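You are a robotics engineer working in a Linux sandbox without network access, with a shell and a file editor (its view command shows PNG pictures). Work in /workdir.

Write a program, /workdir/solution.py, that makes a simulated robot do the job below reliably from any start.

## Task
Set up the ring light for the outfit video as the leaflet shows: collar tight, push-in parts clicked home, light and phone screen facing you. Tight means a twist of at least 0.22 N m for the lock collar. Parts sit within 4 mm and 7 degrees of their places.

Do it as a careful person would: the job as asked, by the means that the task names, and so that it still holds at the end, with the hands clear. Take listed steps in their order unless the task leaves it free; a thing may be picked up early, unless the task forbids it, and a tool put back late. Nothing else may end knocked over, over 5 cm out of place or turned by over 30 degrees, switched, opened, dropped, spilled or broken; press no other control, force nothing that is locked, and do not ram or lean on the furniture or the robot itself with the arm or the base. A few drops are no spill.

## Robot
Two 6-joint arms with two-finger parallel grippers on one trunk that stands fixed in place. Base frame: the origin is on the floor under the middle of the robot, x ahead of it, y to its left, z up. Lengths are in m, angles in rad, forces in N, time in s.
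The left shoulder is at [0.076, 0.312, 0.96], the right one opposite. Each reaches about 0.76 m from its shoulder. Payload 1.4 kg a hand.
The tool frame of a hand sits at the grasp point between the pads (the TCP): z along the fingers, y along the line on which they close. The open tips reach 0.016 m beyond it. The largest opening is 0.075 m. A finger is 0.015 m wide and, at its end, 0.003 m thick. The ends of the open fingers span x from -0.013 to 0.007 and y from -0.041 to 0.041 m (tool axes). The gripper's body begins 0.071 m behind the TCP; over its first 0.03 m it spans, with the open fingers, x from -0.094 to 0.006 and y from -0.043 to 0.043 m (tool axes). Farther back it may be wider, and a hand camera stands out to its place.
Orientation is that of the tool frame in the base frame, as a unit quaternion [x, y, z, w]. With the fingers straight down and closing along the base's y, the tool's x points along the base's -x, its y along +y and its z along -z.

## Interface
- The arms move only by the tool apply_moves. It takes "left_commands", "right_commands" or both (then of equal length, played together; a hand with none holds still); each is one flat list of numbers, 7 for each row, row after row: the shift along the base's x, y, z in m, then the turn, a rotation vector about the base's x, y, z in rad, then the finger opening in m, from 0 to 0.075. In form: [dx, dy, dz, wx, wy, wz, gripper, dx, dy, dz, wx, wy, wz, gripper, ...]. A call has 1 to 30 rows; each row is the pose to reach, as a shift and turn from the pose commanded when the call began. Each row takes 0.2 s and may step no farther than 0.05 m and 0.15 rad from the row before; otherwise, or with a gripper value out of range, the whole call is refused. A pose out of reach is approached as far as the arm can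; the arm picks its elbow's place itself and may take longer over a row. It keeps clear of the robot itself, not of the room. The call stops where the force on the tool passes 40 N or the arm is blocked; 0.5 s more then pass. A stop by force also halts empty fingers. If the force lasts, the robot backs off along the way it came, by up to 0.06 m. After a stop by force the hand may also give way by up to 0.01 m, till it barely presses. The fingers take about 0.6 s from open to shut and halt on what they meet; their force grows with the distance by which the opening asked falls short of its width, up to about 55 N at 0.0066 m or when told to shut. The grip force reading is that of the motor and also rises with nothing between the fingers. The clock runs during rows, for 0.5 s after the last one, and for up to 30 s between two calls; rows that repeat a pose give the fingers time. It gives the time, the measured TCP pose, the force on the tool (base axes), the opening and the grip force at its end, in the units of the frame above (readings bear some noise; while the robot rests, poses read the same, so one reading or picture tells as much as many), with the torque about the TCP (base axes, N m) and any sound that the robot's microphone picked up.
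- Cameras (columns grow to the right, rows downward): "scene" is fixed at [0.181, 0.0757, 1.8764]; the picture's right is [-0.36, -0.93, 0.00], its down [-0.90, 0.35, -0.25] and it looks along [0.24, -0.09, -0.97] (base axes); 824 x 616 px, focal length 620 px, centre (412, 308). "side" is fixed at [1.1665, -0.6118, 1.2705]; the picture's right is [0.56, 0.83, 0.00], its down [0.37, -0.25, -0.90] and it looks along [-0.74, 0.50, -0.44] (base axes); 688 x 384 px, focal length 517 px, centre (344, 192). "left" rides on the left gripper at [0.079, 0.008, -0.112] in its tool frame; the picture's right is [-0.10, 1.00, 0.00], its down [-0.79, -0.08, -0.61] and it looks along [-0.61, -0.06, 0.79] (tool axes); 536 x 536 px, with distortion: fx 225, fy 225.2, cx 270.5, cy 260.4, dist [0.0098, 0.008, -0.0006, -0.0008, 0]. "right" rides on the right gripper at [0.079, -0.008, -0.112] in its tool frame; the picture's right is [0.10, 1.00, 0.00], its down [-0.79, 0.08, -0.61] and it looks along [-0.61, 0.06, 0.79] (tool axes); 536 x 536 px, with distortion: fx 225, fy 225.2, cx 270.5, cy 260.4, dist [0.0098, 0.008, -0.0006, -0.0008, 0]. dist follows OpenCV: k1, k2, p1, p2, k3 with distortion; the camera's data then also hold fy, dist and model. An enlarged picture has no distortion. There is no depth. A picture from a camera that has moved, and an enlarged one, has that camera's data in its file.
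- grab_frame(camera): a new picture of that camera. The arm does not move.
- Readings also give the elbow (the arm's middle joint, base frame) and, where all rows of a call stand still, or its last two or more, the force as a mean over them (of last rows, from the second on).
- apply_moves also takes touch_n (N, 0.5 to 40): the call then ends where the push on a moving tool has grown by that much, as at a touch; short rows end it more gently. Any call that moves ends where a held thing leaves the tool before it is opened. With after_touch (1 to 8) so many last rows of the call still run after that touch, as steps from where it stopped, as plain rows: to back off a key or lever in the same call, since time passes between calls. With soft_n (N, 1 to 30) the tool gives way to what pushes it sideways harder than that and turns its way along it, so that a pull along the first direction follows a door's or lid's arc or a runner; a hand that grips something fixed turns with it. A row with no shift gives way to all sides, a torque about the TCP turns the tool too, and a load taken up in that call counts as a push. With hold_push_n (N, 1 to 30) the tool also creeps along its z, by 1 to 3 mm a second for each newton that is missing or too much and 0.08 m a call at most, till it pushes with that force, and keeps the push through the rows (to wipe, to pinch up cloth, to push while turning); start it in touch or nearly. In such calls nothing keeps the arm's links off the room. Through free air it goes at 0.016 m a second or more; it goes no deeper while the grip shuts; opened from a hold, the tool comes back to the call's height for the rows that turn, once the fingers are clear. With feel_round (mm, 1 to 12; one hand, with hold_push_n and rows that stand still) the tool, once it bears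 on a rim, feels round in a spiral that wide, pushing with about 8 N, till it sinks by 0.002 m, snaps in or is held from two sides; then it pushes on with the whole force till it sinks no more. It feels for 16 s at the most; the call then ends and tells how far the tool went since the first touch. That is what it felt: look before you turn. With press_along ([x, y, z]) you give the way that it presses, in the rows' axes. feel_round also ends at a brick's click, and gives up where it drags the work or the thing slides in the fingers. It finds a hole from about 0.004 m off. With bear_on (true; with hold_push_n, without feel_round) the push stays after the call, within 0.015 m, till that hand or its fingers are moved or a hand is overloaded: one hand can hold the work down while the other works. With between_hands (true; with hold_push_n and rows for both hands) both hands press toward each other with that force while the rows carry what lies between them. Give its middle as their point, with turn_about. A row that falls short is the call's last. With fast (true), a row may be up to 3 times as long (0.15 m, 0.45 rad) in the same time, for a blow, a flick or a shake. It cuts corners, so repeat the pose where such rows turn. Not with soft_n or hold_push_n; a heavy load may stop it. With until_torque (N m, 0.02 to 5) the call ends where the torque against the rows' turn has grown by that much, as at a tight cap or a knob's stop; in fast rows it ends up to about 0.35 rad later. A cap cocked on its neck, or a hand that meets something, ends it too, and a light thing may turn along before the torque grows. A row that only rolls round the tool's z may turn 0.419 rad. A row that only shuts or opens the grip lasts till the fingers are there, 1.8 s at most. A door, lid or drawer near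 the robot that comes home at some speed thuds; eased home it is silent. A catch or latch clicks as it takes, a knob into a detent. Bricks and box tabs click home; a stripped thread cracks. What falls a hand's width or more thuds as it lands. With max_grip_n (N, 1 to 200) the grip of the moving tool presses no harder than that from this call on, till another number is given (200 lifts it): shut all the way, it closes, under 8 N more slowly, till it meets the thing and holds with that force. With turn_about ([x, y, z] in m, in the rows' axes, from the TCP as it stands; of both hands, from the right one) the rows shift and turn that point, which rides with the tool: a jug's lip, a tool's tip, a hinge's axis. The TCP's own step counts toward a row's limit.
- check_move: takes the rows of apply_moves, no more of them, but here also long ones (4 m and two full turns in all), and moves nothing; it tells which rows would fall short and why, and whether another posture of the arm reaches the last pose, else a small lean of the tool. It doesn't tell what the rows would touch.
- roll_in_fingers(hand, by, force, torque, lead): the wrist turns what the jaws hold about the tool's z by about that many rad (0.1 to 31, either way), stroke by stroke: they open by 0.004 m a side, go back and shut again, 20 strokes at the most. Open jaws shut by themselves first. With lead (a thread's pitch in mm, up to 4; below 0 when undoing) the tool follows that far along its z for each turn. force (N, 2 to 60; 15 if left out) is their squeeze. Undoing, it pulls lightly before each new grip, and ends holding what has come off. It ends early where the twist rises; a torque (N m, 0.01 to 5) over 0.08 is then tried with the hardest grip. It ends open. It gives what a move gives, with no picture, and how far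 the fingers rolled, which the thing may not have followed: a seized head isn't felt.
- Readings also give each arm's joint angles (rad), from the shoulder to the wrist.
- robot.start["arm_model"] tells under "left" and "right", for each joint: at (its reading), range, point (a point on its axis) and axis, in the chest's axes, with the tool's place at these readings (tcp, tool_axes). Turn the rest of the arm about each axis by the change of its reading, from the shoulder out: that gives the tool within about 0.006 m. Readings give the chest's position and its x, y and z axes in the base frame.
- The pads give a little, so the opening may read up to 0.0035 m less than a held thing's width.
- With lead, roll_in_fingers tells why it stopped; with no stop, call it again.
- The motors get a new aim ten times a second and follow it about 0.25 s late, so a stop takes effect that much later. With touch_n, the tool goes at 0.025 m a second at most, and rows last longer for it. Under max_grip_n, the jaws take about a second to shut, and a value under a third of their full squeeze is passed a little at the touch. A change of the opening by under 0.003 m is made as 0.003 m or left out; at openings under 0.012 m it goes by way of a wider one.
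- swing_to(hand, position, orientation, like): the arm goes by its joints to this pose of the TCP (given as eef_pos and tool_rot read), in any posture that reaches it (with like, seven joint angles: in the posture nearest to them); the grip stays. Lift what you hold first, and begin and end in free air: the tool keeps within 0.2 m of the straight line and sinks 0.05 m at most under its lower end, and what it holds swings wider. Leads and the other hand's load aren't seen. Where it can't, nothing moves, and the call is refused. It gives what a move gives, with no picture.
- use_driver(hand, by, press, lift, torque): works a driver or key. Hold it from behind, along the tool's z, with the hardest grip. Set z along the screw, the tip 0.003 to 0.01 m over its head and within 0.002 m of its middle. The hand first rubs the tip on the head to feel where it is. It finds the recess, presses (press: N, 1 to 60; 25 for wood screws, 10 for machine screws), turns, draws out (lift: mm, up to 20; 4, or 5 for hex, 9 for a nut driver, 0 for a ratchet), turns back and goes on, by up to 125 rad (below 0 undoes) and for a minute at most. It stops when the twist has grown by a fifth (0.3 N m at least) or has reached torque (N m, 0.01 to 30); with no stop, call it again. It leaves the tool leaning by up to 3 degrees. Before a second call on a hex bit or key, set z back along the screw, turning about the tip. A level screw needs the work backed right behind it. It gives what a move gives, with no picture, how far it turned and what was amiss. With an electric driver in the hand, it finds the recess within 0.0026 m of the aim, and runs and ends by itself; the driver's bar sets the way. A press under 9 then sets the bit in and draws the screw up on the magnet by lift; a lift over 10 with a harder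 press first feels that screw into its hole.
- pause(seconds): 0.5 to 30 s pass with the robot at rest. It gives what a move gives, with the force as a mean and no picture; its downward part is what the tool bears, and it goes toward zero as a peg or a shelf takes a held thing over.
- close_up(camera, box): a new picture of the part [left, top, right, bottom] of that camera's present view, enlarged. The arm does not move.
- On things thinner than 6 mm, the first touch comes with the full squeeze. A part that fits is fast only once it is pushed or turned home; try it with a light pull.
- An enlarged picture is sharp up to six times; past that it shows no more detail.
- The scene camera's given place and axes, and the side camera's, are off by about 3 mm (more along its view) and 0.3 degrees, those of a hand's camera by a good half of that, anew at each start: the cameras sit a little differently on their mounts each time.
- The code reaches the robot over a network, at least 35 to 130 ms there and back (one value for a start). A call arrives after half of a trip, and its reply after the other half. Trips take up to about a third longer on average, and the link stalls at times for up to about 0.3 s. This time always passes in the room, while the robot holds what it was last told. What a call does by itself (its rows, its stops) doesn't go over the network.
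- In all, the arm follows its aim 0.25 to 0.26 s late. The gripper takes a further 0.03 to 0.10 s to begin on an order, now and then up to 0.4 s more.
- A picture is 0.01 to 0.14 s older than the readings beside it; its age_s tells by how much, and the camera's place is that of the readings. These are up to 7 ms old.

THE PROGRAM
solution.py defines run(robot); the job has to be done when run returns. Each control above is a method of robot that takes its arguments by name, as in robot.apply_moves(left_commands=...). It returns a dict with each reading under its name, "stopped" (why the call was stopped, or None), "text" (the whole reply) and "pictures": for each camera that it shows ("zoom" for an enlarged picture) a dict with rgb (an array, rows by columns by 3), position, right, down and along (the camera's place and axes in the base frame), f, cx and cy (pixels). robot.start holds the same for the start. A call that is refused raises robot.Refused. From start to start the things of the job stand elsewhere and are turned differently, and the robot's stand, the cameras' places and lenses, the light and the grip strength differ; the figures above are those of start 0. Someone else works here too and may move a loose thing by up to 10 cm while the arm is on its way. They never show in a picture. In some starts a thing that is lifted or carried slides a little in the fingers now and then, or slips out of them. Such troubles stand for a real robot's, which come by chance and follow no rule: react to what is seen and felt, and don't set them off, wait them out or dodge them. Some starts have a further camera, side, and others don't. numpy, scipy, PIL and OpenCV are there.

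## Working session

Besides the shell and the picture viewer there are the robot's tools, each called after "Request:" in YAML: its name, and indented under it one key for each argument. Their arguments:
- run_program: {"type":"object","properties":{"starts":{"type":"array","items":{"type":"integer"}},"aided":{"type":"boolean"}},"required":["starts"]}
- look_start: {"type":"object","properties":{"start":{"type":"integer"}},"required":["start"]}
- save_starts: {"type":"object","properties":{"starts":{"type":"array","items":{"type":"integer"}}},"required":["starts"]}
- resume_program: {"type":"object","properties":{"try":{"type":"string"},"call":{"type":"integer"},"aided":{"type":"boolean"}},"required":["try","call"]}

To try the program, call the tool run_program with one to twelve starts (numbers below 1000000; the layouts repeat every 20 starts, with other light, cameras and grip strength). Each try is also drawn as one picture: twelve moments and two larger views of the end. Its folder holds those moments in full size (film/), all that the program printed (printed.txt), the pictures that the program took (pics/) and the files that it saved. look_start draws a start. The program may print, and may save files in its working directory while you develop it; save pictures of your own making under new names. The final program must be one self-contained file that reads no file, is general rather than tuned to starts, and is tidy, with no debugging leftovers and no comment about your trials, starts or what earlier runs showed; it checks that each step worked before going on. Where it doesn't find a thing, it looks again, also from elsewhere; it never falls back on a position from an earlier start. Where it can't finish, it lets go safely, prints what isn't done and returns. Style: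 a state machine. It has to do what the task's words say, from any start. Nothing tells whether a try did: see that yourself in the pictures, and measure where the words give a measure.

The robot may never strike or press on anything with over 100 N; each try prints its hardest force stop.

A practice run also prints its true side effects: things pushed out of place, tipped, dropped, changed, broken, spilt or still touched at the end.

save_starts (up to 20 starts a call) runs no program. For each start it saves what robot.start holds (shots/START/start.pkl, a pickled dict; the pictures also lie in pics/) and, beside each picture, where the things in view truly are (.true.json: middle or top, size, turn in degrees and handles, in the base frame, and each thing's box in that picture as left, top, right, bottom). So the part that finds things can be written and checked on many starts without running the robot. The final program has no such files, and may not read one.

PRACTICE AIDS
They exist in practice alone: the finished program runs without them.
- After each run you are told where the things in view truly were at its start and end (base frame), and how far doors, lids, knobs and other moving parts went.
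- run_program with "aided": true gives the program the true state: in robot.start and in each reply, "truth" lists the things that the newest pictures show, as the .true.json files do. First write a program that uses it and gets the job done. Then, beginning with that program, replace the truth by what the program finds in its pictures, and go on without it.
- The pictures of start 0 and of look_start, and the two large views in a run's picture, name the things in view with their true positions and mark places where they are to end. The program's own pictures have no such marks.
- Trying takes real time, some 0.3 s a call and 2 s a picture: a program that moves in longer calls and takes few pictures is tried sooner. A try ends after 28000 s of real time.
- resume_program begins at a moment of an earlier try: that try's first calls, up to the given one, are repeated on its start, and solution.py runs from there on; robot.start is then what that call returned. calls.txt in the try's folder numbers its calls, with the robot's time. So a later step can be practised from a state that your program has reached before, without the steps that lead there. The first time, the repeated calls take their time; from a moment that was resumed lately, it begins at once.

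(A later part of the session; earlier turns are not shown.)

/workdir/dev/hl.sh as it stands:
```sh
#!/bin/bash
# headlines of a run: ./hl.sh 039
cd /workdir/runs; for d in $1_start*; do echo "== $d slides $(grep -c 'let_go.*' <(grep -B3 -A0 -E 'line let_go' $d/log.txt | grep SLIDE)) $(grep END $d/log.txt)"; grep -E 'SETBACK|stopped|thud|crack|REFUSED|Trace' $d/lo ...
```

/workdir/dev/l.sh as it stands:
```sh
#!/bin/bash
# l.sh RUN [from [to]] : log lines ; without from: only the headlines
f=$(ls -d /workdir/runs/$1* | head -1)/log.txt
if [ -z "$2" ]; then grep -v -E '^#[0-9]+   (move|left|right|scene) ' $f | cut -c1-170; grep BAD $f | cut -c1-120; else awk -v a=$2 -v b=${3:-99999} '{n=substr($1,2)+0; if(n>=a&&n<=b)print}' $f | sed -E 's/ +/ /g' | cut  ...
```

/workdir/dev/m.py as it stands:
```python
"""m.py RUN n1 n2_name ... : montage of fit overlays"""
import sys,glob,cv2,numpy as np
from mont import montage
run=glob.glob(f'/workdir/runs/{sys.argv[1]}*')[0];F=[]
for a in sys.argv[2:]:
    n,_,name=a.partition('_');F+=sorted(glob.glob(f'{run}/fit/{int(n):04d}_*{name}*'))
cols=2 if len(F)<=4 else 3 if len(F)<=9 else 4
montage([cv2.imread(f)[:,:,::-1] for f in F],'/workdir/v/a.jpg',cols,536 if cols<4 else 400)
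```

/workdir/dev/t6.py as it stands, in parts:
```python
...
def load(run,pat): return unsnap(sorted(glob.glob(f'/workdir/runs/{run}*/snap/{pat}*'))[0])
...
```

Request:
run_program:
  starts: [56,57,58,59,41,44,45,62]
  aided: true

```text
start 56: the program ran to its end; ended at 1108 s after 718 calls; force stops 0; side effects: none; picture: runs/040_start56/film.png
truly, at the start (base frame, m): light stand base middle [0.504, 0.057, 0.793], turned -172.0 degrees; shutter remote middle [0.483, -0.265, 0.755], turned 17.0 degrees; crossbar middle [0.415, 0.438, 0.742], turned -3.0 degrees; phone middle [0.428, 0.353, 0.8], turned -88.0 degrees; battery pack middle [0.337, -0.159, 0.742], turned -4.0 degrees; battery pack middle [0.377, -0.387, 0.742], turned -10.0 degrees; dimmer knob middle [0.496, -0.173, 0.738], turned 27.0 degrees; lock collar middle [0.539, -0.405, 0.737], turned 169.0 degrees; ring light middle [0.55, 0.311, 0.82], turned -88.0 degrees; phone cradle middle [0.432, 0.223, 0.768], turned -88.0 degrees; microphone middle [0.342, -0.28, 0.74], turned 79.0 degrees; microphone windshield middle [0.489, -0.353, 0.747], turned -67.0 degrees; beige felt board middle [0.458, 0.008, 0.731], turned -88.0 degrees
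truly, at the end (base frame, m): light stand base middle [0.374, -0.036, 0.793], turned -86.0 degrees; shutter remote middle [0.344, -0.137, 0.771], turned -86.0 degrees; crossbar middle [0.418, -0.033, 0.817], turned -86.0 degrees; phone middle [0.408, 0.101, 0.905], turned -85.0 degrees; battery pack middle [0.331, 0.053, 0.758], turned 94.0 degrees; battery pack middle [0.336, -0.015, 0.759], turned 93.0 degrees; dimmer knob middle [0.341, -0.08, 0.755], turned 2.0 degrees; lock collar middle [0.418, -0.033, 0.824], turned -137.0 degrees; ring light middle [0.419, -0.033, 0.932], turned -86.0 degrees; phone cradle middle [0.409, 0.101, 0.855], turned -85.0 degrees; microphone middle [0.427, -0.168, 0.855], turned 150.0 degrees; microphone windshield middle [0.427, -0.168, 0.885], turned 115.0 degrees; floral shorts middle [0.409, 0.619, 0.754], its own corners (two of the hem, then the upper outer ends) [[0.399, 0.573, 0.721], [0.528, 0.582, 0.721], [0.528, 0.686, 0.725], [0.379, 0.712, 0.722]], the middle of its top edge [0.485, 0.639, 0.721], 18% lying open
The stand is set up.

start 57: the program ran to its end; ended at 557 s after 499 calls; force stops 1, the hardest at 40 N; side effects: none; picture: runs/040_start57/film.png
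truly, at the start (base frame, m): light stand base middle [0.492, -0.043, 0.792], turned -178.0 degrees; shutter remote middle [0.672, -0.389, 0.755], turned -83.0 degrees; crossbar middle [0.433, 0.22, 0.75], turned -90.0 degrees; phone middle [0.535, 0.295, 0.8], turned -90.0 degrees; battery pack middle [0.577, -0.507, 0.738], turned -87.0 degrees; battery pack middle [0.448, -0.202, 0.742], turned 176.0 degrees; dimmer knob middle [0.366, -0.324, 0.729], turned 151.0 degrees; lock collar middle [0.726, -0.266, 0.735], turned -148.0 degrees; ring light middle [0.655, 0.25, 0.82], turned -90.0 degrees; phone cradle middle [0.536, 0.165, 0.768], turned -90.0 degrees; microphone middle [0.715, -0.33, 0.74], turned -16.0 degrees; microphone windshield middle [0.454, -0.42, 0.747], turned -50.0 degrees; floral shorts middle [0.509, 0.519, 0.754], its own corners (two of the hem, then the upper outer ends) [[0.499, 0.473, 0.721], [0.628, 0.482, 0.721], [0.627, 0.586, 0.725], [0.479, 0.612, 0.722]], the middle of its top edge [0.585, 0.539, 0.721], 18% lying open
truly, at the end (base frame, m): light stand base middle [0.483, -0.096, 0.79], turned -92.0 degrees; shutter remote middle [0.87, -0.321, 0.755], turned -69.0 degrees; crossbar middle [0.486, 0.209, 0.75], turned -75.0 degrees; phone middle [0.567, 0.308, 0.8], turned -75.0 degrees; battery pack middle [0.453, -0.002, 0.754], turned -93.0 degrees; battery pack middle [0.45, -0.07, 0.754], turned -92.0 degrees; dimmer knob middle [0.366, -0.324, 0.729], turned 151.0 degrees; lock collar middle [0.9, -0.189, 0.733], turned -151.0 degrees; ring light middle [0.694, 0.294, 0.82], turned -75.0 degrees; phone cradle middle [0.6, 0.182, 0.768], turned -75.0 degrees; microphone middle [0.864, -0.253, 0.74], turned -179.0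 degrees; microphone windshield middle [0.667, -0.405, 0.747], turned -35.0 degrees
SETBACK #442 no grip reaches the remote
SETBACK #457 no grip reaches the remote
SETBACK #471 no grip reaches the remote
SETBACK #485 no grip reaches the remote
SETBACK #499 no grip reaches the remote

start 58: the program ran to its end; ended at 1188 s after 729 calls; force stops 0; side effects: none; picture: runs/040_start58/film.png
truly, at the start (base frame, m): light stand base middle [0.535, -0.096, 0.793], turned -89.0 degrees; shutter remote middle [0.762, -0.326, 0.746], turned -93.0 degrees; crossbar middle [0.419, 0.015, 0.742], turned -87.0 degrees; phone middle [0.47, 0.248, 0.8], turned -89.0 degrees; battery pack middle [0.592, -0.476, 0.742], turned 52.0 degrees; battery pack middle [0.474, -0.413, 0.742], turned 163.0 degrees; dimmer knob middle [0.315, -0.32, 0.733], turned 93.0 degrees; lock collar middle [0.411, -0.502, 0.737], turned 112.0 degrees; ring light middle [0.591, 0.205, 0.82], turned -89.0 degrees; phone cradle middle [0.472, 0.118, 0.768], turned -89.0 degrees; microphone middle [0.533, -0.275, 0.74], turned -35.0 degrees; microphone windshield middle [0.449, -0.272, 0.747], turned 144.0 degrees; beige felt board middle [0.495, -0.096, 0.731], turned -89.0 degrees; floral shorts middle [0.459, 0.469, 0.754], its own corners (two of the hem, then the upper outer ends) [[0.449, 0.423, 0.721], [0.578, 0.432, 0.721], [0.578, 0.536, 0.725], [0.429, 0.562, 0.722]], the middle of its top edge [0.535, 0.489, 0.721], 18% lying open
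truly, at the end (base frame, m): light stand base middle [0.44, -0.121, 0.793], turned -91.0 degrees; shutter remote middle [0.402, -0.219, 0.771], turned -91.0 degrees; crossbar middle [0.484, -0.122, 0.817], turned -91.0 degrees; phone middle [0.487, 0.014, 0.905], turned -92.0 degrees; battery pack middle [0.404, -0.097, 0.759], turned 90.0 degrees; battery pack middle [0.405, -0.029, 0.759], turned 89.0 degrees; dimmer knob middle [0.403, -0.163, 0.755], turned -10.0 degrees; lock collar middle [0.485, -0.122, 0.824], turned -89.0 degrees; ring light middle [0.485, -0.122, 0.932], turned -89.0 degrees; phone cradle middle [0.488, 0.013, 0.855], turned -92.0 degrees; microphone middle [0.481, -0.257, 0.855], turned -168.0 degrees; microphone windshield middle [0.481, -0.257, 0.885], turned 101.0 degrees; floral shorts middle [0.459, 0.469, 0.754], its own corners (two of the hem, then the upper outer ends) [[0.449, 0.423, 0.721], [0.578, 0.432, 0.721], [0.578, 0.536, 0.725], [0.429, 0.562, 0.722]], the middle of its top edge [0.535, 0.489, 0.721], 18% lying open
SETBACK #165 the second battery is not where it was
The stand is set up.

start 59: the program ran to its end; ended at 1320 s after 799 calls; force stops 0; side effects: none; picture: runs/040_start59/film.png
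truly, at the start (base frame, m): light stand base middle [0.523, 0.012, 0.793], turned 7.0 degrees; shutter remote middle [0.506, -0.413, 0.755], turned -66.0 degrees; crossbar middle [0.318, 0.127, 0.733], turned 92.0 degrees; phone middle [0.485, 0.345, 0.8], turned -90.0 degrees; battery pack middle [0.657, -0.132, 0.742], turned -3.0 degrees; battery pack middle [0.594, -0.407, 0.742], turned 110.0 degrees; dimmer knob middle [0.355, -0.299, 0.738], turned -74.0 degrees; lock collar middle [0.51, -0.485, 0.728], turned 100.0 degrees; ring light middle [0.605, 0.3, 0.82], turned -90.0 degrees; phone cradle middle [0.486, 0.215, 0.768], turned -90.0 degrees; microphone middle [0.629, -0.291, 0.74], turned 96.0 degrees; microphone windshield middle [0.55, -0.175, 0.747], turned 173.0 degrees; beige felt board middle [0.505, 0.0, 0.731], turned -90.0 degrees; floral shorts middle [0.459, 0.569, 0.754], its own corners (two of the hem, then the upper outer ends) [[0.449, 0.523, 0.721], [0.578, 0.532, 0.721], [0.578, 0.636, 0.725], [0.429, 0.662, 0.722]], the middle of its top edge [0.535, 0.589, 0.721], 18% lying open
truly, at the end (base frame, m): light stand base middle [0.435, -0.12, 0.793], turned -92.0 degrees; shutter remote middle [0.396, -0.217, 0.771], turned -92.0 degrees; crossbar middle [0.479, -0.121, 0.817], turned -92.0 degrees; phone middle [0.483, 0.013, 0.905], turned -93.0 degrees; battery pack middle [0.4, -0.095, 0.759], turned 87.0 degrees; battery pack middle [0.402, -0.027, 0.759], turned -94.0 degrees; dimmer knob middle [0.398, -0.161, 0.755], turned -61.0 degrees; lock collar middle [0.48, -0.121, 0.824], turned 158.0 degrees; ring light middle [0.48, -0.121, 0.932], turned -90.0 degrees; phone cradle middle [0.484, 0.013, 0.855], turned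 -93.0 degrees; microphone middle [0.475, -0.256, 0.855], turned 161.0 degrees; microphone windshield middle [0.475, -0.256, 0.885], turned -108.0 degrees; floral shorts middle [0.459, 0.569, 0.754], its own corners (two of the hem, then the upper outer ends) [[0.449, 0.523, 0.721], [0.578, 0.532, 0.721], [0.578, 0.636, 0.725], [0.429, 0.662, 0.722]], the middle of its top edge [0.535, 0.589, 0.721], 18% lying open
The stand is set up.

start 41: the program ran to its end; ended at 1304 s after 828 calls; force stops 0; side effects: none; picture: runs/040_start41/film.png
truly, at the start (base frame, m): light stand base middle [0.469, -0.177, 0.793], turned 172.0 degrees; shutter remote middle [0.732, -0.355, 0.727], turned 121.0 degrees; crossbar middle [0.317, 0.194, 0.737], turned 91.0 degrees; phone middle [0.479, 0.232, 0.8], turned -89.0 degrees; battery pack middle [0.351, -0.49, 0.742], turned -118.0 degrees; battery pack middle [0.361, -0.422, 0.742], turned -5.0 degrees; dimmer knob middle [0.515, -0.318, 0.738], turned -176.0 degrees; lock collar middle [0.554, -0.497, 0.737], turned -78.0 degrees; ring light middle [0.6, 0.189, 0.82], turned -89.0 degrees; phone cradle middle [0.481, 0.102, 0.768], turned -89.0 degrees; microphone middle [0.501, -0.54, 0.74], turned 142.0 degrees; microphone windshield middle [0.374, -0.34, 0.747], turned 131.0 degrees; beige felt board middle [0.503, -0.113, 0.731], turned -89.0 degrees
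truly, at the end (base frame, m): light stand base middle [0.432, -0.115, 0.793], turned -88.0 degrees; shutter remote middle [0.4, -0.215, 0.771], turned -88.0 degrees; crossbar middle [0.476, -0.114, 0.817], turned -88.0 degrees; phone middle [0.47, 0.022, 0.905], turned -87.0 degrees; battery pack middle [0.395, -0.093, 0.759], turned 93.0 degrees; battery pack middle [0.392, -0.025, 0.759], turned 93.0 degrees; dimmer knob middle [0.398, -0.159, 0.755], turned -125.0 degrees; lock collar middle [0.477, -0.113, 0.824], turned -45.0 degrees; ring light middle [0.477, -0.113, 0.932], turned -86.0 degrees; phone cradle middle [0.471, 0.021, 0.855], turned -87.0 degrees; microphone middle [0.482, -0.249, 0.855], turned 144.0 degrees; microphone windshield middle [0.482, -0.249, 0.885], turned 120.0 degrees; floral shorts middle [0.459, 0.469, 0.754], its own corners (two of the hem, then the upper outer ends) [[0.449, 0.423, 0.721], [0.578, 0.432, 0.721], [0.577, 0.536, 0.725], [0.429, 0.562, 0.722]], the middle of its top edge [0.535, 0.489, 0.721], 18% lying open
SETBACK #722 the ring light is not in its seat
The stand is set up.

start 44: the program ran to its end; ended at 1184 s after 714 calls; force stops 0; side effects: none; picture: runs/040_start44/film.png
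truly, at the start (base frame, m): light stand base middle [0.495, 0.0, 0.793], turned -90.0 degrees; shutter remote middle [0.327, -0.32, 0.755], turned -30.0 degrees; crossbar middle [0.338, 0.123, 0.748], turned 107.0 degrees; phone middle [0.435, 0.345, 0.8], turned -90.0 degrees; battery pack middle [0.414, -0.451, 0.74], turned 54.0 degrees; battery pack middle [0.497, -0.357, 0.742], turned 101.0 degrees; dimmer knob middle [0.265, -0.186, 0.729], turned -138.0 degrees; lock collar middle [0.331, -0.39, 0.737], turned -89.0 degrees; ring light middle [0.555, 0.3, 0.82], turned -90.0 degrees; phone cradle middle [0.436, 0.215, 0.768], turned -90.0 degrees; microphone middle [0.611, -0.158, 0.74], turned 170.0 degrees; microphone windshield middle [0.595, -0.288, 0.747], turned 113.0 degrees; beige felt board middle [0.455, 0.0, 0.731], turned -90.0 degrees
truly, at the end (base frame, m): light stand base middle [0.41, -0.067, 0.793], turned -89.0 degrees; shutter remote middle [0.375, -0.166, 0.771], turned -89.0 degrees; crossbar middle [0.455, -0.066, 0.817], turned -89.0 degrees; phone middle [0.453, 0.069, 0.905], turned -89.0 degrees; battery pack middle [0.374, -0.044, 0.759], turned 91.0 degrees; battery pack middle [0.373, 0.024, 0.759], turned 91.0 degrees; dimmer knob middle [0.375, -0.11, 0.755], turned -34.0 degrees; lock collar middle [0.455, -0.067, 0.824], turned -84.0 degrees; ring light middle [0.456, -0.067, 0.932], turned -90.0 degrees; phone cradle middle [0.453, 0.069, 0.855], turned -89.0 degrees; microphone middle [0.457, -0.201, 0.855], turned 147.0 degrees; microphone windshield middle [0.457, -0.201, 0.885], turned -164.0 degrees
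SETBACK #288 the collar is not in the fingers
SETBACK #595 the ring light is not in the fingers
The stand is set up.

start 45: the program ran to its end; ended at 1153 s after 745 calls; force stops 0; side effects: none; picture: runs/040_start45/film.png
truly, at the start (base frame, m): light stand base middle [0.585, -0.148, 0.793], turned -90.0 degrees; shutter remote middle [0.581, -0.307, 0.755], turned 82.0 degrees; crossbar middle [0.382, 0.054, 0.742], turned -91.0 degrees; phone middle [0.525, 0.197, 0.8], turned -90.0 degrees; battery pack middle [0.455, -0.293, 0.742], turned -123.0 degrees; battery pack middle [0.565, -0.528, 0.742], turned -173.0 degrees; dimmer knob middle [0.467, -0.505, 0.738], turned -50.0 degrees; lock collar middle [0.564, -0.391, 0.737], turned 167.0 degrees; ring light middle [0.645, 0.152, 0.82], turned -90.0 degrees; phone cradle middle [0.525, 0.067, 0.768], turned -90.0 degrees; microphone middle [0.516, -0.31, 0.74], turned -165.0 degrees; microphone windshield middle [0.634, -0.513, 0.747], turned 108.0 degrees; beige felt board middle [0.545, -0.148, 0.731], turned -90.0 degrees
truly, at the end (base frame, m): light stand base middle [0.502, -0.159, 0.793], turned -91.0 degrees; shutter remote middle [0.464, -0.256, 0.771], turned -91.0 degrees; crossbar middle [0.548, -0.16, 0.817], turned -90.0 degrees; phone middle [0.545, -0.024, 0.905], turned -89.0 degrees; battery pack middle [0.467, -0.134, 0.758], turned -91.0 degrees; battery pack middle [0.468, -0.066, 0.759], turned -91.0 degrees; dimmer knob middle [0.466, -0.2, 0.755], turned 23.0 degrees; lock collar middle [0.547, -0.159, 0.824], turned -177.0 degrees; ring light middle [0.548, -0.159, 0.932], turned -91.0 degrees; phone cradle middle [0.549, -0.025,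 0.855], turned -89.0 degrees; microphone middle [0.547, -0.295, 0.855], turned 155.0 degrees; microphone windshield middle [0.547, -0.295, 0.885], turned 131.0 degrees
The stand is set up.

start 62: the program ran to its end; ended at 1327 s after 887 calls; force stops 2, the hardest at 40 N; side effects: none; picture: runs/040_start62/film.png
truly, at the start (base frame, m): light stand base middle [0.568, -0.028, 0.793], turned 84.0 degrees; shutter remote middle [0.518, -0.27, 0.755], turned 30.0 degrees; crossbar middle [0.363, 0.024, 0.745], turned 75.0 degrees; phone middle [0.515, 0.307, 0.8], turned -93.0 degrees; battery pack middle [0.416, -0.253, 0.742], turned -175.0 degrees; battery pack middle [0.402, -0.356, 0.742], turned 80.0 degrees; dimmer knob middle [0.326, -0.347, 0.734], turned -30.0 degrees; lock collar middle [0.509, -0.483, 0.736], turned 127.0 degrees; ring light middle [0.633, 0.256, 0.82], turned -93.0 degrees; phone cradle middle [0.509, 0.177, 0.768], turned -93.0 degrees; microphone middle [0.697, -0.26, 0.731], turned 29.0 degrees; microphone windshield middle [0.53, -0.343, 0.747], turned -74.0 degrees; beige felt board middle [0.517, -0.039, 0.731], turned -93.0 degrees
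truly, at the end (base frame, m): light stand base middle [0.442, -0.083, 0.793], turned -97.0 degrees; shutter remote middle [0.393, -0.176, 0.771], turned -97.0 degrees; crossbar middle [0.486, -0.088, 0.817], turned -98.0 degrees; phone middle [0.505, 0.046, 0.905], turned -99.0 degrees; battery pack middle [0.409, -0.055, 0.759], turned -97.0 degrees; battery pack middle [0.418, 0.013, 0.759], turned 83.0 degrees; dimmer knob middle [0.401, -0.12, 0.755], turned 120.0 degrees; lock collar middle [0.486, -0.089, 0.824], turned -104.0 degrees; ring light middle [0.487, -0.089, 0.932], turned -94.0 degrees; phone cradle middle [0.505, 0.045, 0.855], turned -99.0 degrees; microphone middle [0.467, -0.222, 0.855], turned 59.0 degrees; microphone windshield middle [0.467, -0.222, 0.885], turned 102.0 degrees; floral shorts middle [0.459, 0.519, 0.754], its own corners (two of the hem, then the upper outer ends) [[0.449, 0.473, 0.721], [0.578, 0.482, 0.721], [0.578, 0.586, 0.725], [0.429, 0.612, 0.722]], the middle of its top edge [0.535, 0.539, 0.721], 18% lying open
SETBACK #67 the right arm cannot reach there
SETBACK #202 the base is not in the fingers
SETBACK #699 the fingers missed the microphone
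The stand is set up.
```

```bash
cd /workdir/dev; ./hl.sh 040; ./l.sh 040_start57 0 430 | grep -E 'SLIDE|drag|stopped|STATE|SETBACK|scene board' | sed 's/(the readings.*//; s/; the commanded.*//; s/move //; s/ tilt.*z 0.7/ z.7/; s/ cpu.*//; s/ push.*//' | cut -c1-125 | head -90
```

```text
== 040_start41 slides 0 #828 END wall 1907
#63  ['stopped in row 6 (left hand): the arm was blocked
#722 SETBACK the ring light is not in its seat in ['inspect']
batte:T batt2:T remot:F knob:T cross:F colla:F cradl:T micro:T winds:T ring:F ring:F ring:T phone:F twist: 0.32 0.32 0.31 0.32 0.19 0.37 0.44 0.47 
== 040_start44 slides 0 #714 END wall 1699
#287  ['stopped in row 6 (right hand): the held thing left the tool
#288 SETBACK the collar is not in the fingers in ['fetch', 'take', 'check_hold']
#594  ['stopped in row 6 (left hand): the held thing left the tool
#595 SETBACK the ring light is not in the fingers in ['fetch', 'take', 'check_hold']
batte:T batt2:T remot:F knob:T cross:F colla:F cradl:T micro:F micro:T winds:F winds:T ring:F ring:T phone:F twist: 0.37 0.49 0.48 
== 040_start45 slides 0 #745 END wall 1627
batte:T batt2:T remot:F knob:T cross:F colla:F cradl:T micro:T winds:T ring:T phone:F twist: 0.38 0.48 0.47 
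== 040_start56 slides 0 #718 END wall 1612
#146  ['stopped in row 2 (right hand): the arm was blocked
batte:T batt2:T remot:F knob:T cross:F colla:F cradl:T micro:F micro:T winds:T ring:F ring:T phone:F twist: 0.33 0.39 0.46 0.44 
== 040_start57 slides 0 
#149  ['stopped in row 6 (left hand): the arm was blocked
#256  ['stopped in row 4 (right hand): the force on the tool passed its limit at 40 N 
#442 SETBACK no grip reaches the remote in ['fetch', 'plan_leg', 'leg']
#457 SETBACK no grip reaches the remote in ['fetch', 'plan_leg', 'leg']
#471 SETBACK no grip reaches the remote in ['fetch', 'plan_leg', 'leg']
#485 SETBACK no grip reaches the remote in ['fetch', 'plan_leg', 'leg']
#499 SETBACK no grip reaches the remote in ['fetch', 'plan_leg', 'leg']
batte:F batte:T batt2:T twist: 
== 040_start58 slides 0 #729 END wall 1689
#165 SETBACK the second battery is not where it was in ['fetch', 'take', 'grip']
batte:T batt2:T remot:F knob:F knob:T cross:F colla:F cradl:T micro:F micro:T winds:T ring:F ring:T phone:F twist: 0.30 0.34 0.37 0.37 0.35 0.25 0.14 0.28 0.44 0.49 
== 040_start59 slides 0 #799 END wall 1943
#625  ['stopped in row 4 (left hand): the arm was blocked
#630  ['stopped in row 4 (left hand): the arm was blocked
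batte:T batt2:T remot:F knob:T cross:F colla:F cradl:T micro:F micro:T winds:T ring:F ring:T phone:F twist: 0.35 0.38 0.36 0.27 0.21 0.38 0.43 0.48 
== 040_start62 slides 0 #887 END wall 2014
#67 SETBACK the right arm cannot reach there in ['place_base', 'set_aside', 'relay', 'set_down', 'travel', 'route']
#129  ['stopped in row 6 (right hand): the force on the tool passed its limit at 40 N 
#163  ['stopped in row 4 (right hand): the force on the tool passed its limit at 40 N 
#202 SETBACK the base is not in the fingers in ['place_base', 'slide', 'drag', 'check_hold']
#699 SETBACK the fingers missed the microphone in ['fetch', 'relay', 'take', 'grip']
batte:T batt2:T remot:F knob:F knob:T cross:F colla:F cradl:F cradl:T micro:T winds:T ring:F ring:T phone:F twist: 0.36 0.44 0.43 
#0 STATE survey battery t 0.0 wall 0
#3 scene board ok q0.57 s1 n674 moved [ 5.4 1. -4.6] 0.2deg
#4 scene board BAD q0.42 s3 n674 moved [ 0.1 -1.7 2.5] 0.2deg
#5 scene board ok q0.48 s4 n671 moved [ 0.3 -0.9 -4.9] 0.2deg
#35 STATE place_base battery t 67.8 wall 113
#56 STATE place_base battery t 93.8 wall 147
#66 left 6 drag slide at [ 505. -152. 782.] short [28.6 10.5 -2.9] 5.4deg F [-20. 13. 5.] w30.9
#67 SLIDE miss [-9.05 28.56 29.4 ] z.73041690027625 False
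#73 scene board ok q0.56 s2 n511 moved [ 3.1 -2. -1.6] 0.1deg
#74 scene board ok q0.55 s3 n550 moved [ 0.6 -0.6 -0.4] 0.2deg
#74 STATE survey battery t 127.4 wall 189
#87 STATE place_base battery t 127.4 wall 207
#94 left 6 drag slide at [ 536. -152. 783.] short [10.2 7.4 -3.8] 2.5deg F [-4. -2. 2.] w30.0
#95 SLIDE miss [-6.33 9.07 68.7 ] z.7290584360054315 False
#96 left 6 drag slide at [ 565. -147. 783.] short [25.9 20. -2.5] 7.7deg F [-9. 2. 2.] w31.2
#97 SLIDE miss [ -7.13 6.65 241.33] z.7282770248775149 False
#98 left 6 drag slide at [ 593. -134. 781.] short [32.8 36.1 -1.2] 10.2deg F [-15. 2. 6.] w34.8
#99 SLIDE miss [ -6.8 5.06 394.51] z.7272130817903649 True
#105 scene board BAD q0.11 s1 n523 moved [ 5.7 -4. -0. ] 0.0deg
#106 scene board BAD q0.12 s0 n622 moved [ 0.5 1.6 -0. ] 0.0deg
#106 STATE survey battery t 161.8 wall 252
#133 STATE place_base battery t 161.8 wall 317
#141 left 6 drag slide at [ 550. -189. 782.] short [ 3.6 5.4 -1.6] 1.9deg F [ 1. 10. 1.] w30.6
#142 SLIDE miss [-5.33 2.45 46.25] z.7289751398119548 False
#143 left 6 drag slide at [ 553. -203. 782.] short [-3.4 2.7 -1.4] 2.9deg F [ 0. -8. 1.] w30.0
#144 SLIDE miss [ 1.35 -4.97 -47.82] z.7291310140805015 False
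#145 left 6 drag slide at [ 575. -183. 782.] short [-1.9 4.1 -2.2] 1.8deg F [ 3. -9. 0.] w30.0
#146 SLIDE miss [ 2.03 -2.46 48.37] z.7283394540436362 False
#147 left 6 drag slide at [ 569. -176. 780.] short [22.4 27.3 0.6] 7.9deg F [-5. -4. 0.] w31.8
#148 SLIDE miss [-10.65 19.9 277.25] z.7275736280847661 False
#149 SAYS ['stopped in row 6 (left hand): the arm was blocked
#150 left 6 drag slide at [ 566. -181. 783.] short [44.8 76.6 -2.7] 19.0deg F [-4. 6. 0.] w34.2
#157 scene board BAD q0.12 s1 n627 moved [ 5.4 -4.9 -0. ] 0.0deg
#158 scene board BAD q0.10 s1 n651 moved [5.2 1.8 0. ] 0.2deg
#158 STATE survey battery t 223.8 wall 370
#171 STATE place_base battery t 223.8 wall 387
#180 right 6 drag slide at [ 577. -169. 782.] short [14. 14.5 -3.5] 4.8deg F [-11. -4. 8.] w31.2
#181 SLIDE miss [ -6.69 10.13 193.3 ] z.7295074469539492 False
#182 right 6 drag slide at [ 605. -153. 784.] short [ 2.8 43.3 -5.6] 10.7deg F [-15. -11. 5.] w33.9
#183 SLIDE miss [-16.05 -6.08 424.59] z.7288565724419481 False
#189 scene board BAD q0.10 s0 n630 moved [ 5. -1.1 0. ] 0.1deg
#190 scene board BAD q0.10 s0 n671 moved [ 0.1 5.1 -0. ] 0.1deg
#190 STATE survey battery t 257.1 wall 432
#214 STATE search battery t 257.1 wall 480
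#226 STATE survey battery t 288.2 wall 500
#241 STATE place_base battery t 293.6 wall 520
#250 right 6 drag slide at [ 577. -146. 782.] short [-3.4 -5.4 -3.1] 2.0deg F [-7. -5. 1.] w30.6
#251 SLIDE miss [ 4.39 -4.44 -0.52] z.7290621913193778 False
#252 right 5 drag slide at [ 580. -139. 782.] short [-3.6 8.8 -3.8] 4.6deg F [ 0. -4. 2.] w31.2
#253 SLIDE miss [ -3.87 -3.77 167.28] z.7301528132595333 False
#254 right 5 drag slide at [ 565. -131. 781.] short [-0.2 28.6 -1.8] 6.7deg F [ 8. -3. 5.] w32.7
#255 SLIDE miss [-12.92 7.32 228.76] z.7276773523251759 False
#256 SAYS ['stopped in row 4 (right hand): the force on the tool passed its limit at 40 N 
#257 right 5 drag slide at [ 564. -132. 785.] short [-36.3 46.7 -5.8] 9.7deg F [ 0. -0. 0.] w31.2
#264 scene board BAD q0.09 s0 n621 moved [ 5. -1. -0.] 0.1deg
#265 scene board BAD q0.09 s0 n666 moved [ 0.8 -4.7 0. ] 0.1deg
#265 STATE survey battery t 330.3 wall 568
#279 STATE place_base battery t 330.3 wall 585
#286 right 5 drag slide at [ 555. -127. 779.] short [ 0.1 16.7 -1. ] 4.6deg F [ 7. -4. 1.] w31.2
#287 SLIDE miss [-10.36 -1.26 168.53] z.7275312085492703 False
#288 right 4 drag slide at [ 528. -102. 779.] short [-1.3 15.5 -0.6] 4.8deg F [ 4. -6. 2.] w31.2
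#289 SLIDE miss [-1.05 -0.65 54.53] z.7272898132666744 False
#290 right 2 drag slide at [ 528. -102. 779.] short [-1.5 16.1 -0. ] 4.9deg F [ 1. -7. 4.] w31.2
#291 SLIDE miss [-0.69 -0.54 54.24] z.7265320227700979 False
#292 right 2 drag slide at [ 529. -102. 779.] short [-2.7 16.5 -0.8] 5.1deg F [ 2. -7. 5.] w31.2
#293 SLIDE miss [-0.32 -1.11 55.41] z.726945584460183 False
#299 scene board BAD q0.10 s2 n617 moved [12.7 0.5 -0. ] 0.9deg
#300 scene board BAD q0.09 s2 n614 moved [14.3 6.9 0. ] 0.9deg
#300 STATE survey battery t 362.0 wall 622
#314 STATE place_base battery t 362.0 wall 639
#324 right 4 drag slide at [ 530. -102. 780.] short [-1.4 0.9 -1.5] 1.4deg F [10. 2. -0.] w30.6
#325 SLIDE miss [-1.52 -1.62 30.92] z.7267347537382292 False
#326 right 2 drag slide at [ 529. -101. 780.] short [-2. 3.9 -1.4] 2.6deg F [ 7. -0. 2.] w30.6
#327 SLIDE miss [-1.56 -0.65 27.89] z.7263334368354615 False
#333 scene board BAD q0.10 s2 n609 moved [13.8 0.3 -0. ] 1.1deg
#334 scene board BAD q0.11 s2 n637 moved [13.4 5.8 -0. ] 1.0deg
#334 STATE survey battery t 394.4 wall 675
#348 STATE place_base battery t 394.4 wall 694
#350 STATE fetch battery t 394.4 wall 697
#361 STATE insert battery t 415.8 wall 715
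#384 STATE inspect battery t 447.3 wall 760
#385 STATE press battery t 447.3 wall 761
#399 STATE inspect battery t 467.1 wall 783
#402 STATE fetch second battery t 467.1 wall 787
#414 STATE insert second battery t 486.0 wall 806
```

View /workdir/runs/040_start57/film.png

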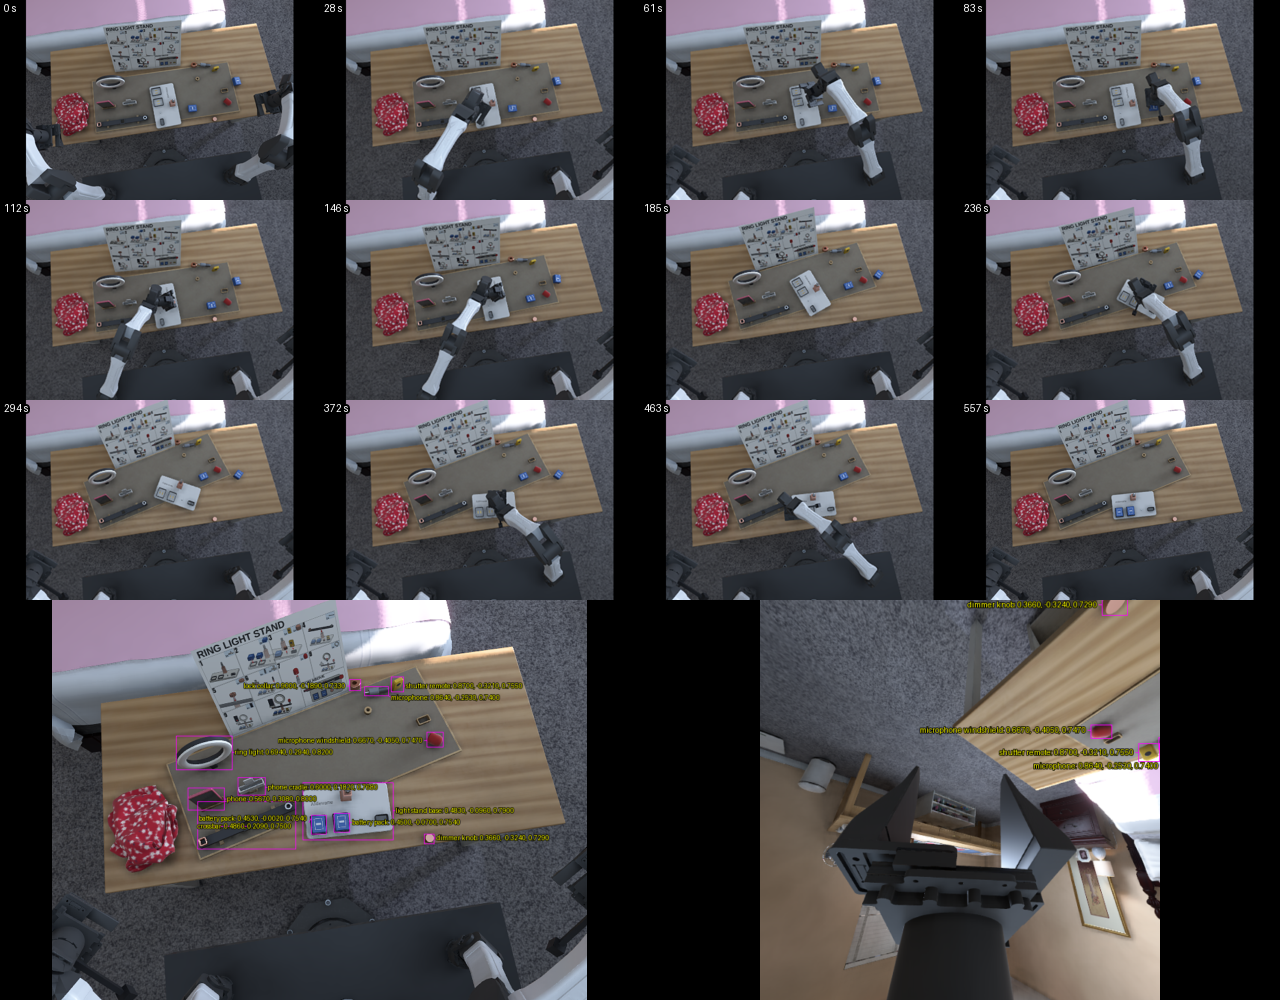

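```bash
cd /workdir/dev; cat > /tmp/s.py <<'EOF'
import json,glob,numpy as np
for n in range(20):
    f=glob.glob(f'/workdir/shots/{n}/pics/*scene*.true.json')[0];t=json.load(open(f));t=t if isinstance(t,list) else t.get('things',t)
    b=[o for o in t if o['name']=='light stand base'][0];d=[o for o in t if o['name']=='beige felt board']
    if n in(0,2,3,7,9,13,16,17): print(n,{k:b[k] for k in b if k in('centre','yaw','tilt','top_z','size')},[{k:o[k] for k in o if k in('centre','tilt','top_z','size')} for o in d])
EOF
./py /tmp/s.py; cd ../runs; for d in 037_start{22,23,27,29,31} 039_start{42,47,51,52,53,54} 040_start{41,56,59,62}; do echo -n "$d: "; grep 'scene board' $d/log.txt | tail -n +4 | sed 's/.*board //; s/ s[0-9]* n[0-9]* moved//; s/ cpu.*//; s/ err.*//; s/ok //' | awk 'NR%2==1' | sed 's/  */ /g; s/ -\?[0-9.]* *\]/]/' | tr '\n' ';' | cut -c1-230; echo; done
```

```text
0 {'centre': [0.545, 0.0, 0.793], 'size': [0.26, 0.15, 0.129], 'yaw': -90.0, 'tilt': 0} []
2 {'centre': [0.568, -0.028, 0.793], 'size': [0.26, 0.15, 0.129], 'yaw': 84.0, 'tilt': 0} [{'centre': [0.517, -0.039, 0.731], 'size': [0.88, 0.33, 0.023], 'tilt': 0}]
3 {'centre': [0.462, -0.145, 0.793], 'size': [0.26, 0.15, 0.129], 'yaw': 170.0, 'tilt': 0} [{'centre': [0.498, -0.085, 0.731], 'size': [0.88, 0.33, 0.023], 'tilt': 0}]
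7 {'centre': [0.514, 0.008, 0.793], 'size': [0.26, 0.15, 0.129], 'yaw': 25.0, 'tilt': 0} [{'centre': [0.546, 0.005, 0.731], 'size': [0.88, 0.33, 0.023], 'tilt': 0}]
9 {'centre': [0.55, 0.063, 0.792], 'size': [0.26, 0.15, 0.129], 'yaw': 1.0, 'tilt': 1} [{'centre': [0.489, -0.005, 0.731], 'size': [0.88, 0.33, 0.023], 'tilt': 0}]
13 {'centre': [0.503, -0.053, 0.793], 'size': [0.26, 0.15, 0.129], 'yaw': 10.0, 'tilt': 0} [{'centre': [0.461, 0.009, 0.731], 'size': [0.88, 0.33, 0.023], 'tilt': 0}]
16 {'centre': [0.504, 0.057, 0.793], 'size': [0.26, 0.15, 0.129], 'yaw': -172.0, 'tilt': 0} [{'centre': [0.458, 0.008, 0.731], 'size': [0.88, 0.33, 0.023], 'tilt': 0}]
17 {'centre': [0.492, -0.043, 0.792], 'size': [0.26, 0.15, 0.129], 'yaw': -178.0, 'tilt': 1} []
037_start22:  q0.59 [-2.8 -0.9] 0.1deg; q0.58 [ 2.9 -2.1] 0.2deg; q0.57 [-0.6 -1.6] 0.1deg;

037_start23:  q0.67 [-0.4 1.7] 0.1deg; q0.66 [-0.1 0.] 0.0deg;

037_start27:  q0.67 [ 1.3 -4.3] 0.1deg; q0.67 [-0.8 -1.4] 0.2deg;

037_start29:  q0.61 [-4.3 -2.7] 0.1deg; q0.63 [-4.5 -4.7] 0.1deg; q0.63 [ 0.5 -0.5] 0.0deg; q0.63 [-0.3 -0.4] 0.1deg; q0.63 [-0.1 0.1] 0.0deg;

037_start31:  q0.67 [-2. 0.4] 0.2deg;

039_start42:  q0.60 [-3.1 -2.9] 0.1deg; q0.61 [0.4 0.3] 0.1deg; q0.61 [0.8 0.1] 0.1deg; q0.61 [ 1. -1.4] 0.1deg; q0.61 [0.4 0.3] 0.0deg; q0.61 [ 0.4 -0.1] 0.0deg; q0.62 [ 0.2 -0.3] 0.0deg; q0.62 [-1.5 -0.3] 0.1deg; q0.61 [-2.6 -1.4] 0.1deg;

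039_start47:  q0.60 [ 3.4 -1.5] 0.1deg; q0.62 [ 1. -0.4] 0.1deg; q0.61 [ 0.2 0.] 0.1deg; q0.61 [ 0.2 0.1] 0.1deg; q0.61 [-2.1 -0.1] 0.1deg;

039_start51:  q0.57 [ 0.6 1.1] 0.1deg; q0.57 [-3. 4.4] 0.2deg; q0.59 [-0.1 1.6] 0.0deg;

039_start52:  q0.58 [ 1.4 -0.3] 0.1deg; q0.58 [-0.2 0.] 0.1deg; q0.58 [-3. -1.2] 0.2deg;

039_start53:  q0.62 [-1.1 1.3] 0.1deg; q0.62 [-1. -1.] 0.1deg; q0.63 [-3.9 -2.8] 0.3deg;

039_start54:  q0.57 [ 0.2 0.6] 0.1deg; q0.57 [-0. -0.6] 0.1deg; q0.57 [-4.5 -2.9] 0.3deg;

040_start41:  q0.59 [ 0.7 1.4] 0.1deg; q0.58 [ 1.2 0.9] 0.1deg; q0.58 [ 0.7 1.4] 0.1deg; q0.58 [-3.8 -0.1] 0.1deg;

040_start56:  q0.61 [-0.9 -3.6] 0.2deg; q0.58 [-4.4 -1.8] 0.2deg; q0.57 [-0.1 -0.7] 0.1deg;

040_start59:  q0.56 [1.1 0.4] 0.1deg; q0.55 [ -6.9 -11.3] 0.1deg; q0.57 [-0.6 -1.3] 0.1deg;

040_start62:  q0.59 [-7.5 -1.1] 0.1deg; q0.60 [2.4 1.1] 0.1deg; q0.63 [ 9.2 -4.6] 1.0deg; q0.63 [-4.4 -1.5] 0.2deg;
```

```bash
cd /workdir/dev; ls ../runs/040_start57/fit | grep -E '^00[0-7].*base' | tr '\n' ' '; python m.py 040_start57 $(ls ../runs/040_start57/fit | grep -E '^00[2-6].*base' | sed 's/^0*//; s/.jpg//' | sed -n '1p;3p;4p;5p;6p;9p' | tr '\n' ' ')
```

```text
0007_base.jpg 0021_base.jpg 0023_base.jpg 0025_base.jpg 0028_base.jpg 0030_base.jpg 0032_base.jpg 0059_base.jpg 0061_base.jpg 0067_base.jpg 0071_base.jpg 0075_base.jpg 
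```

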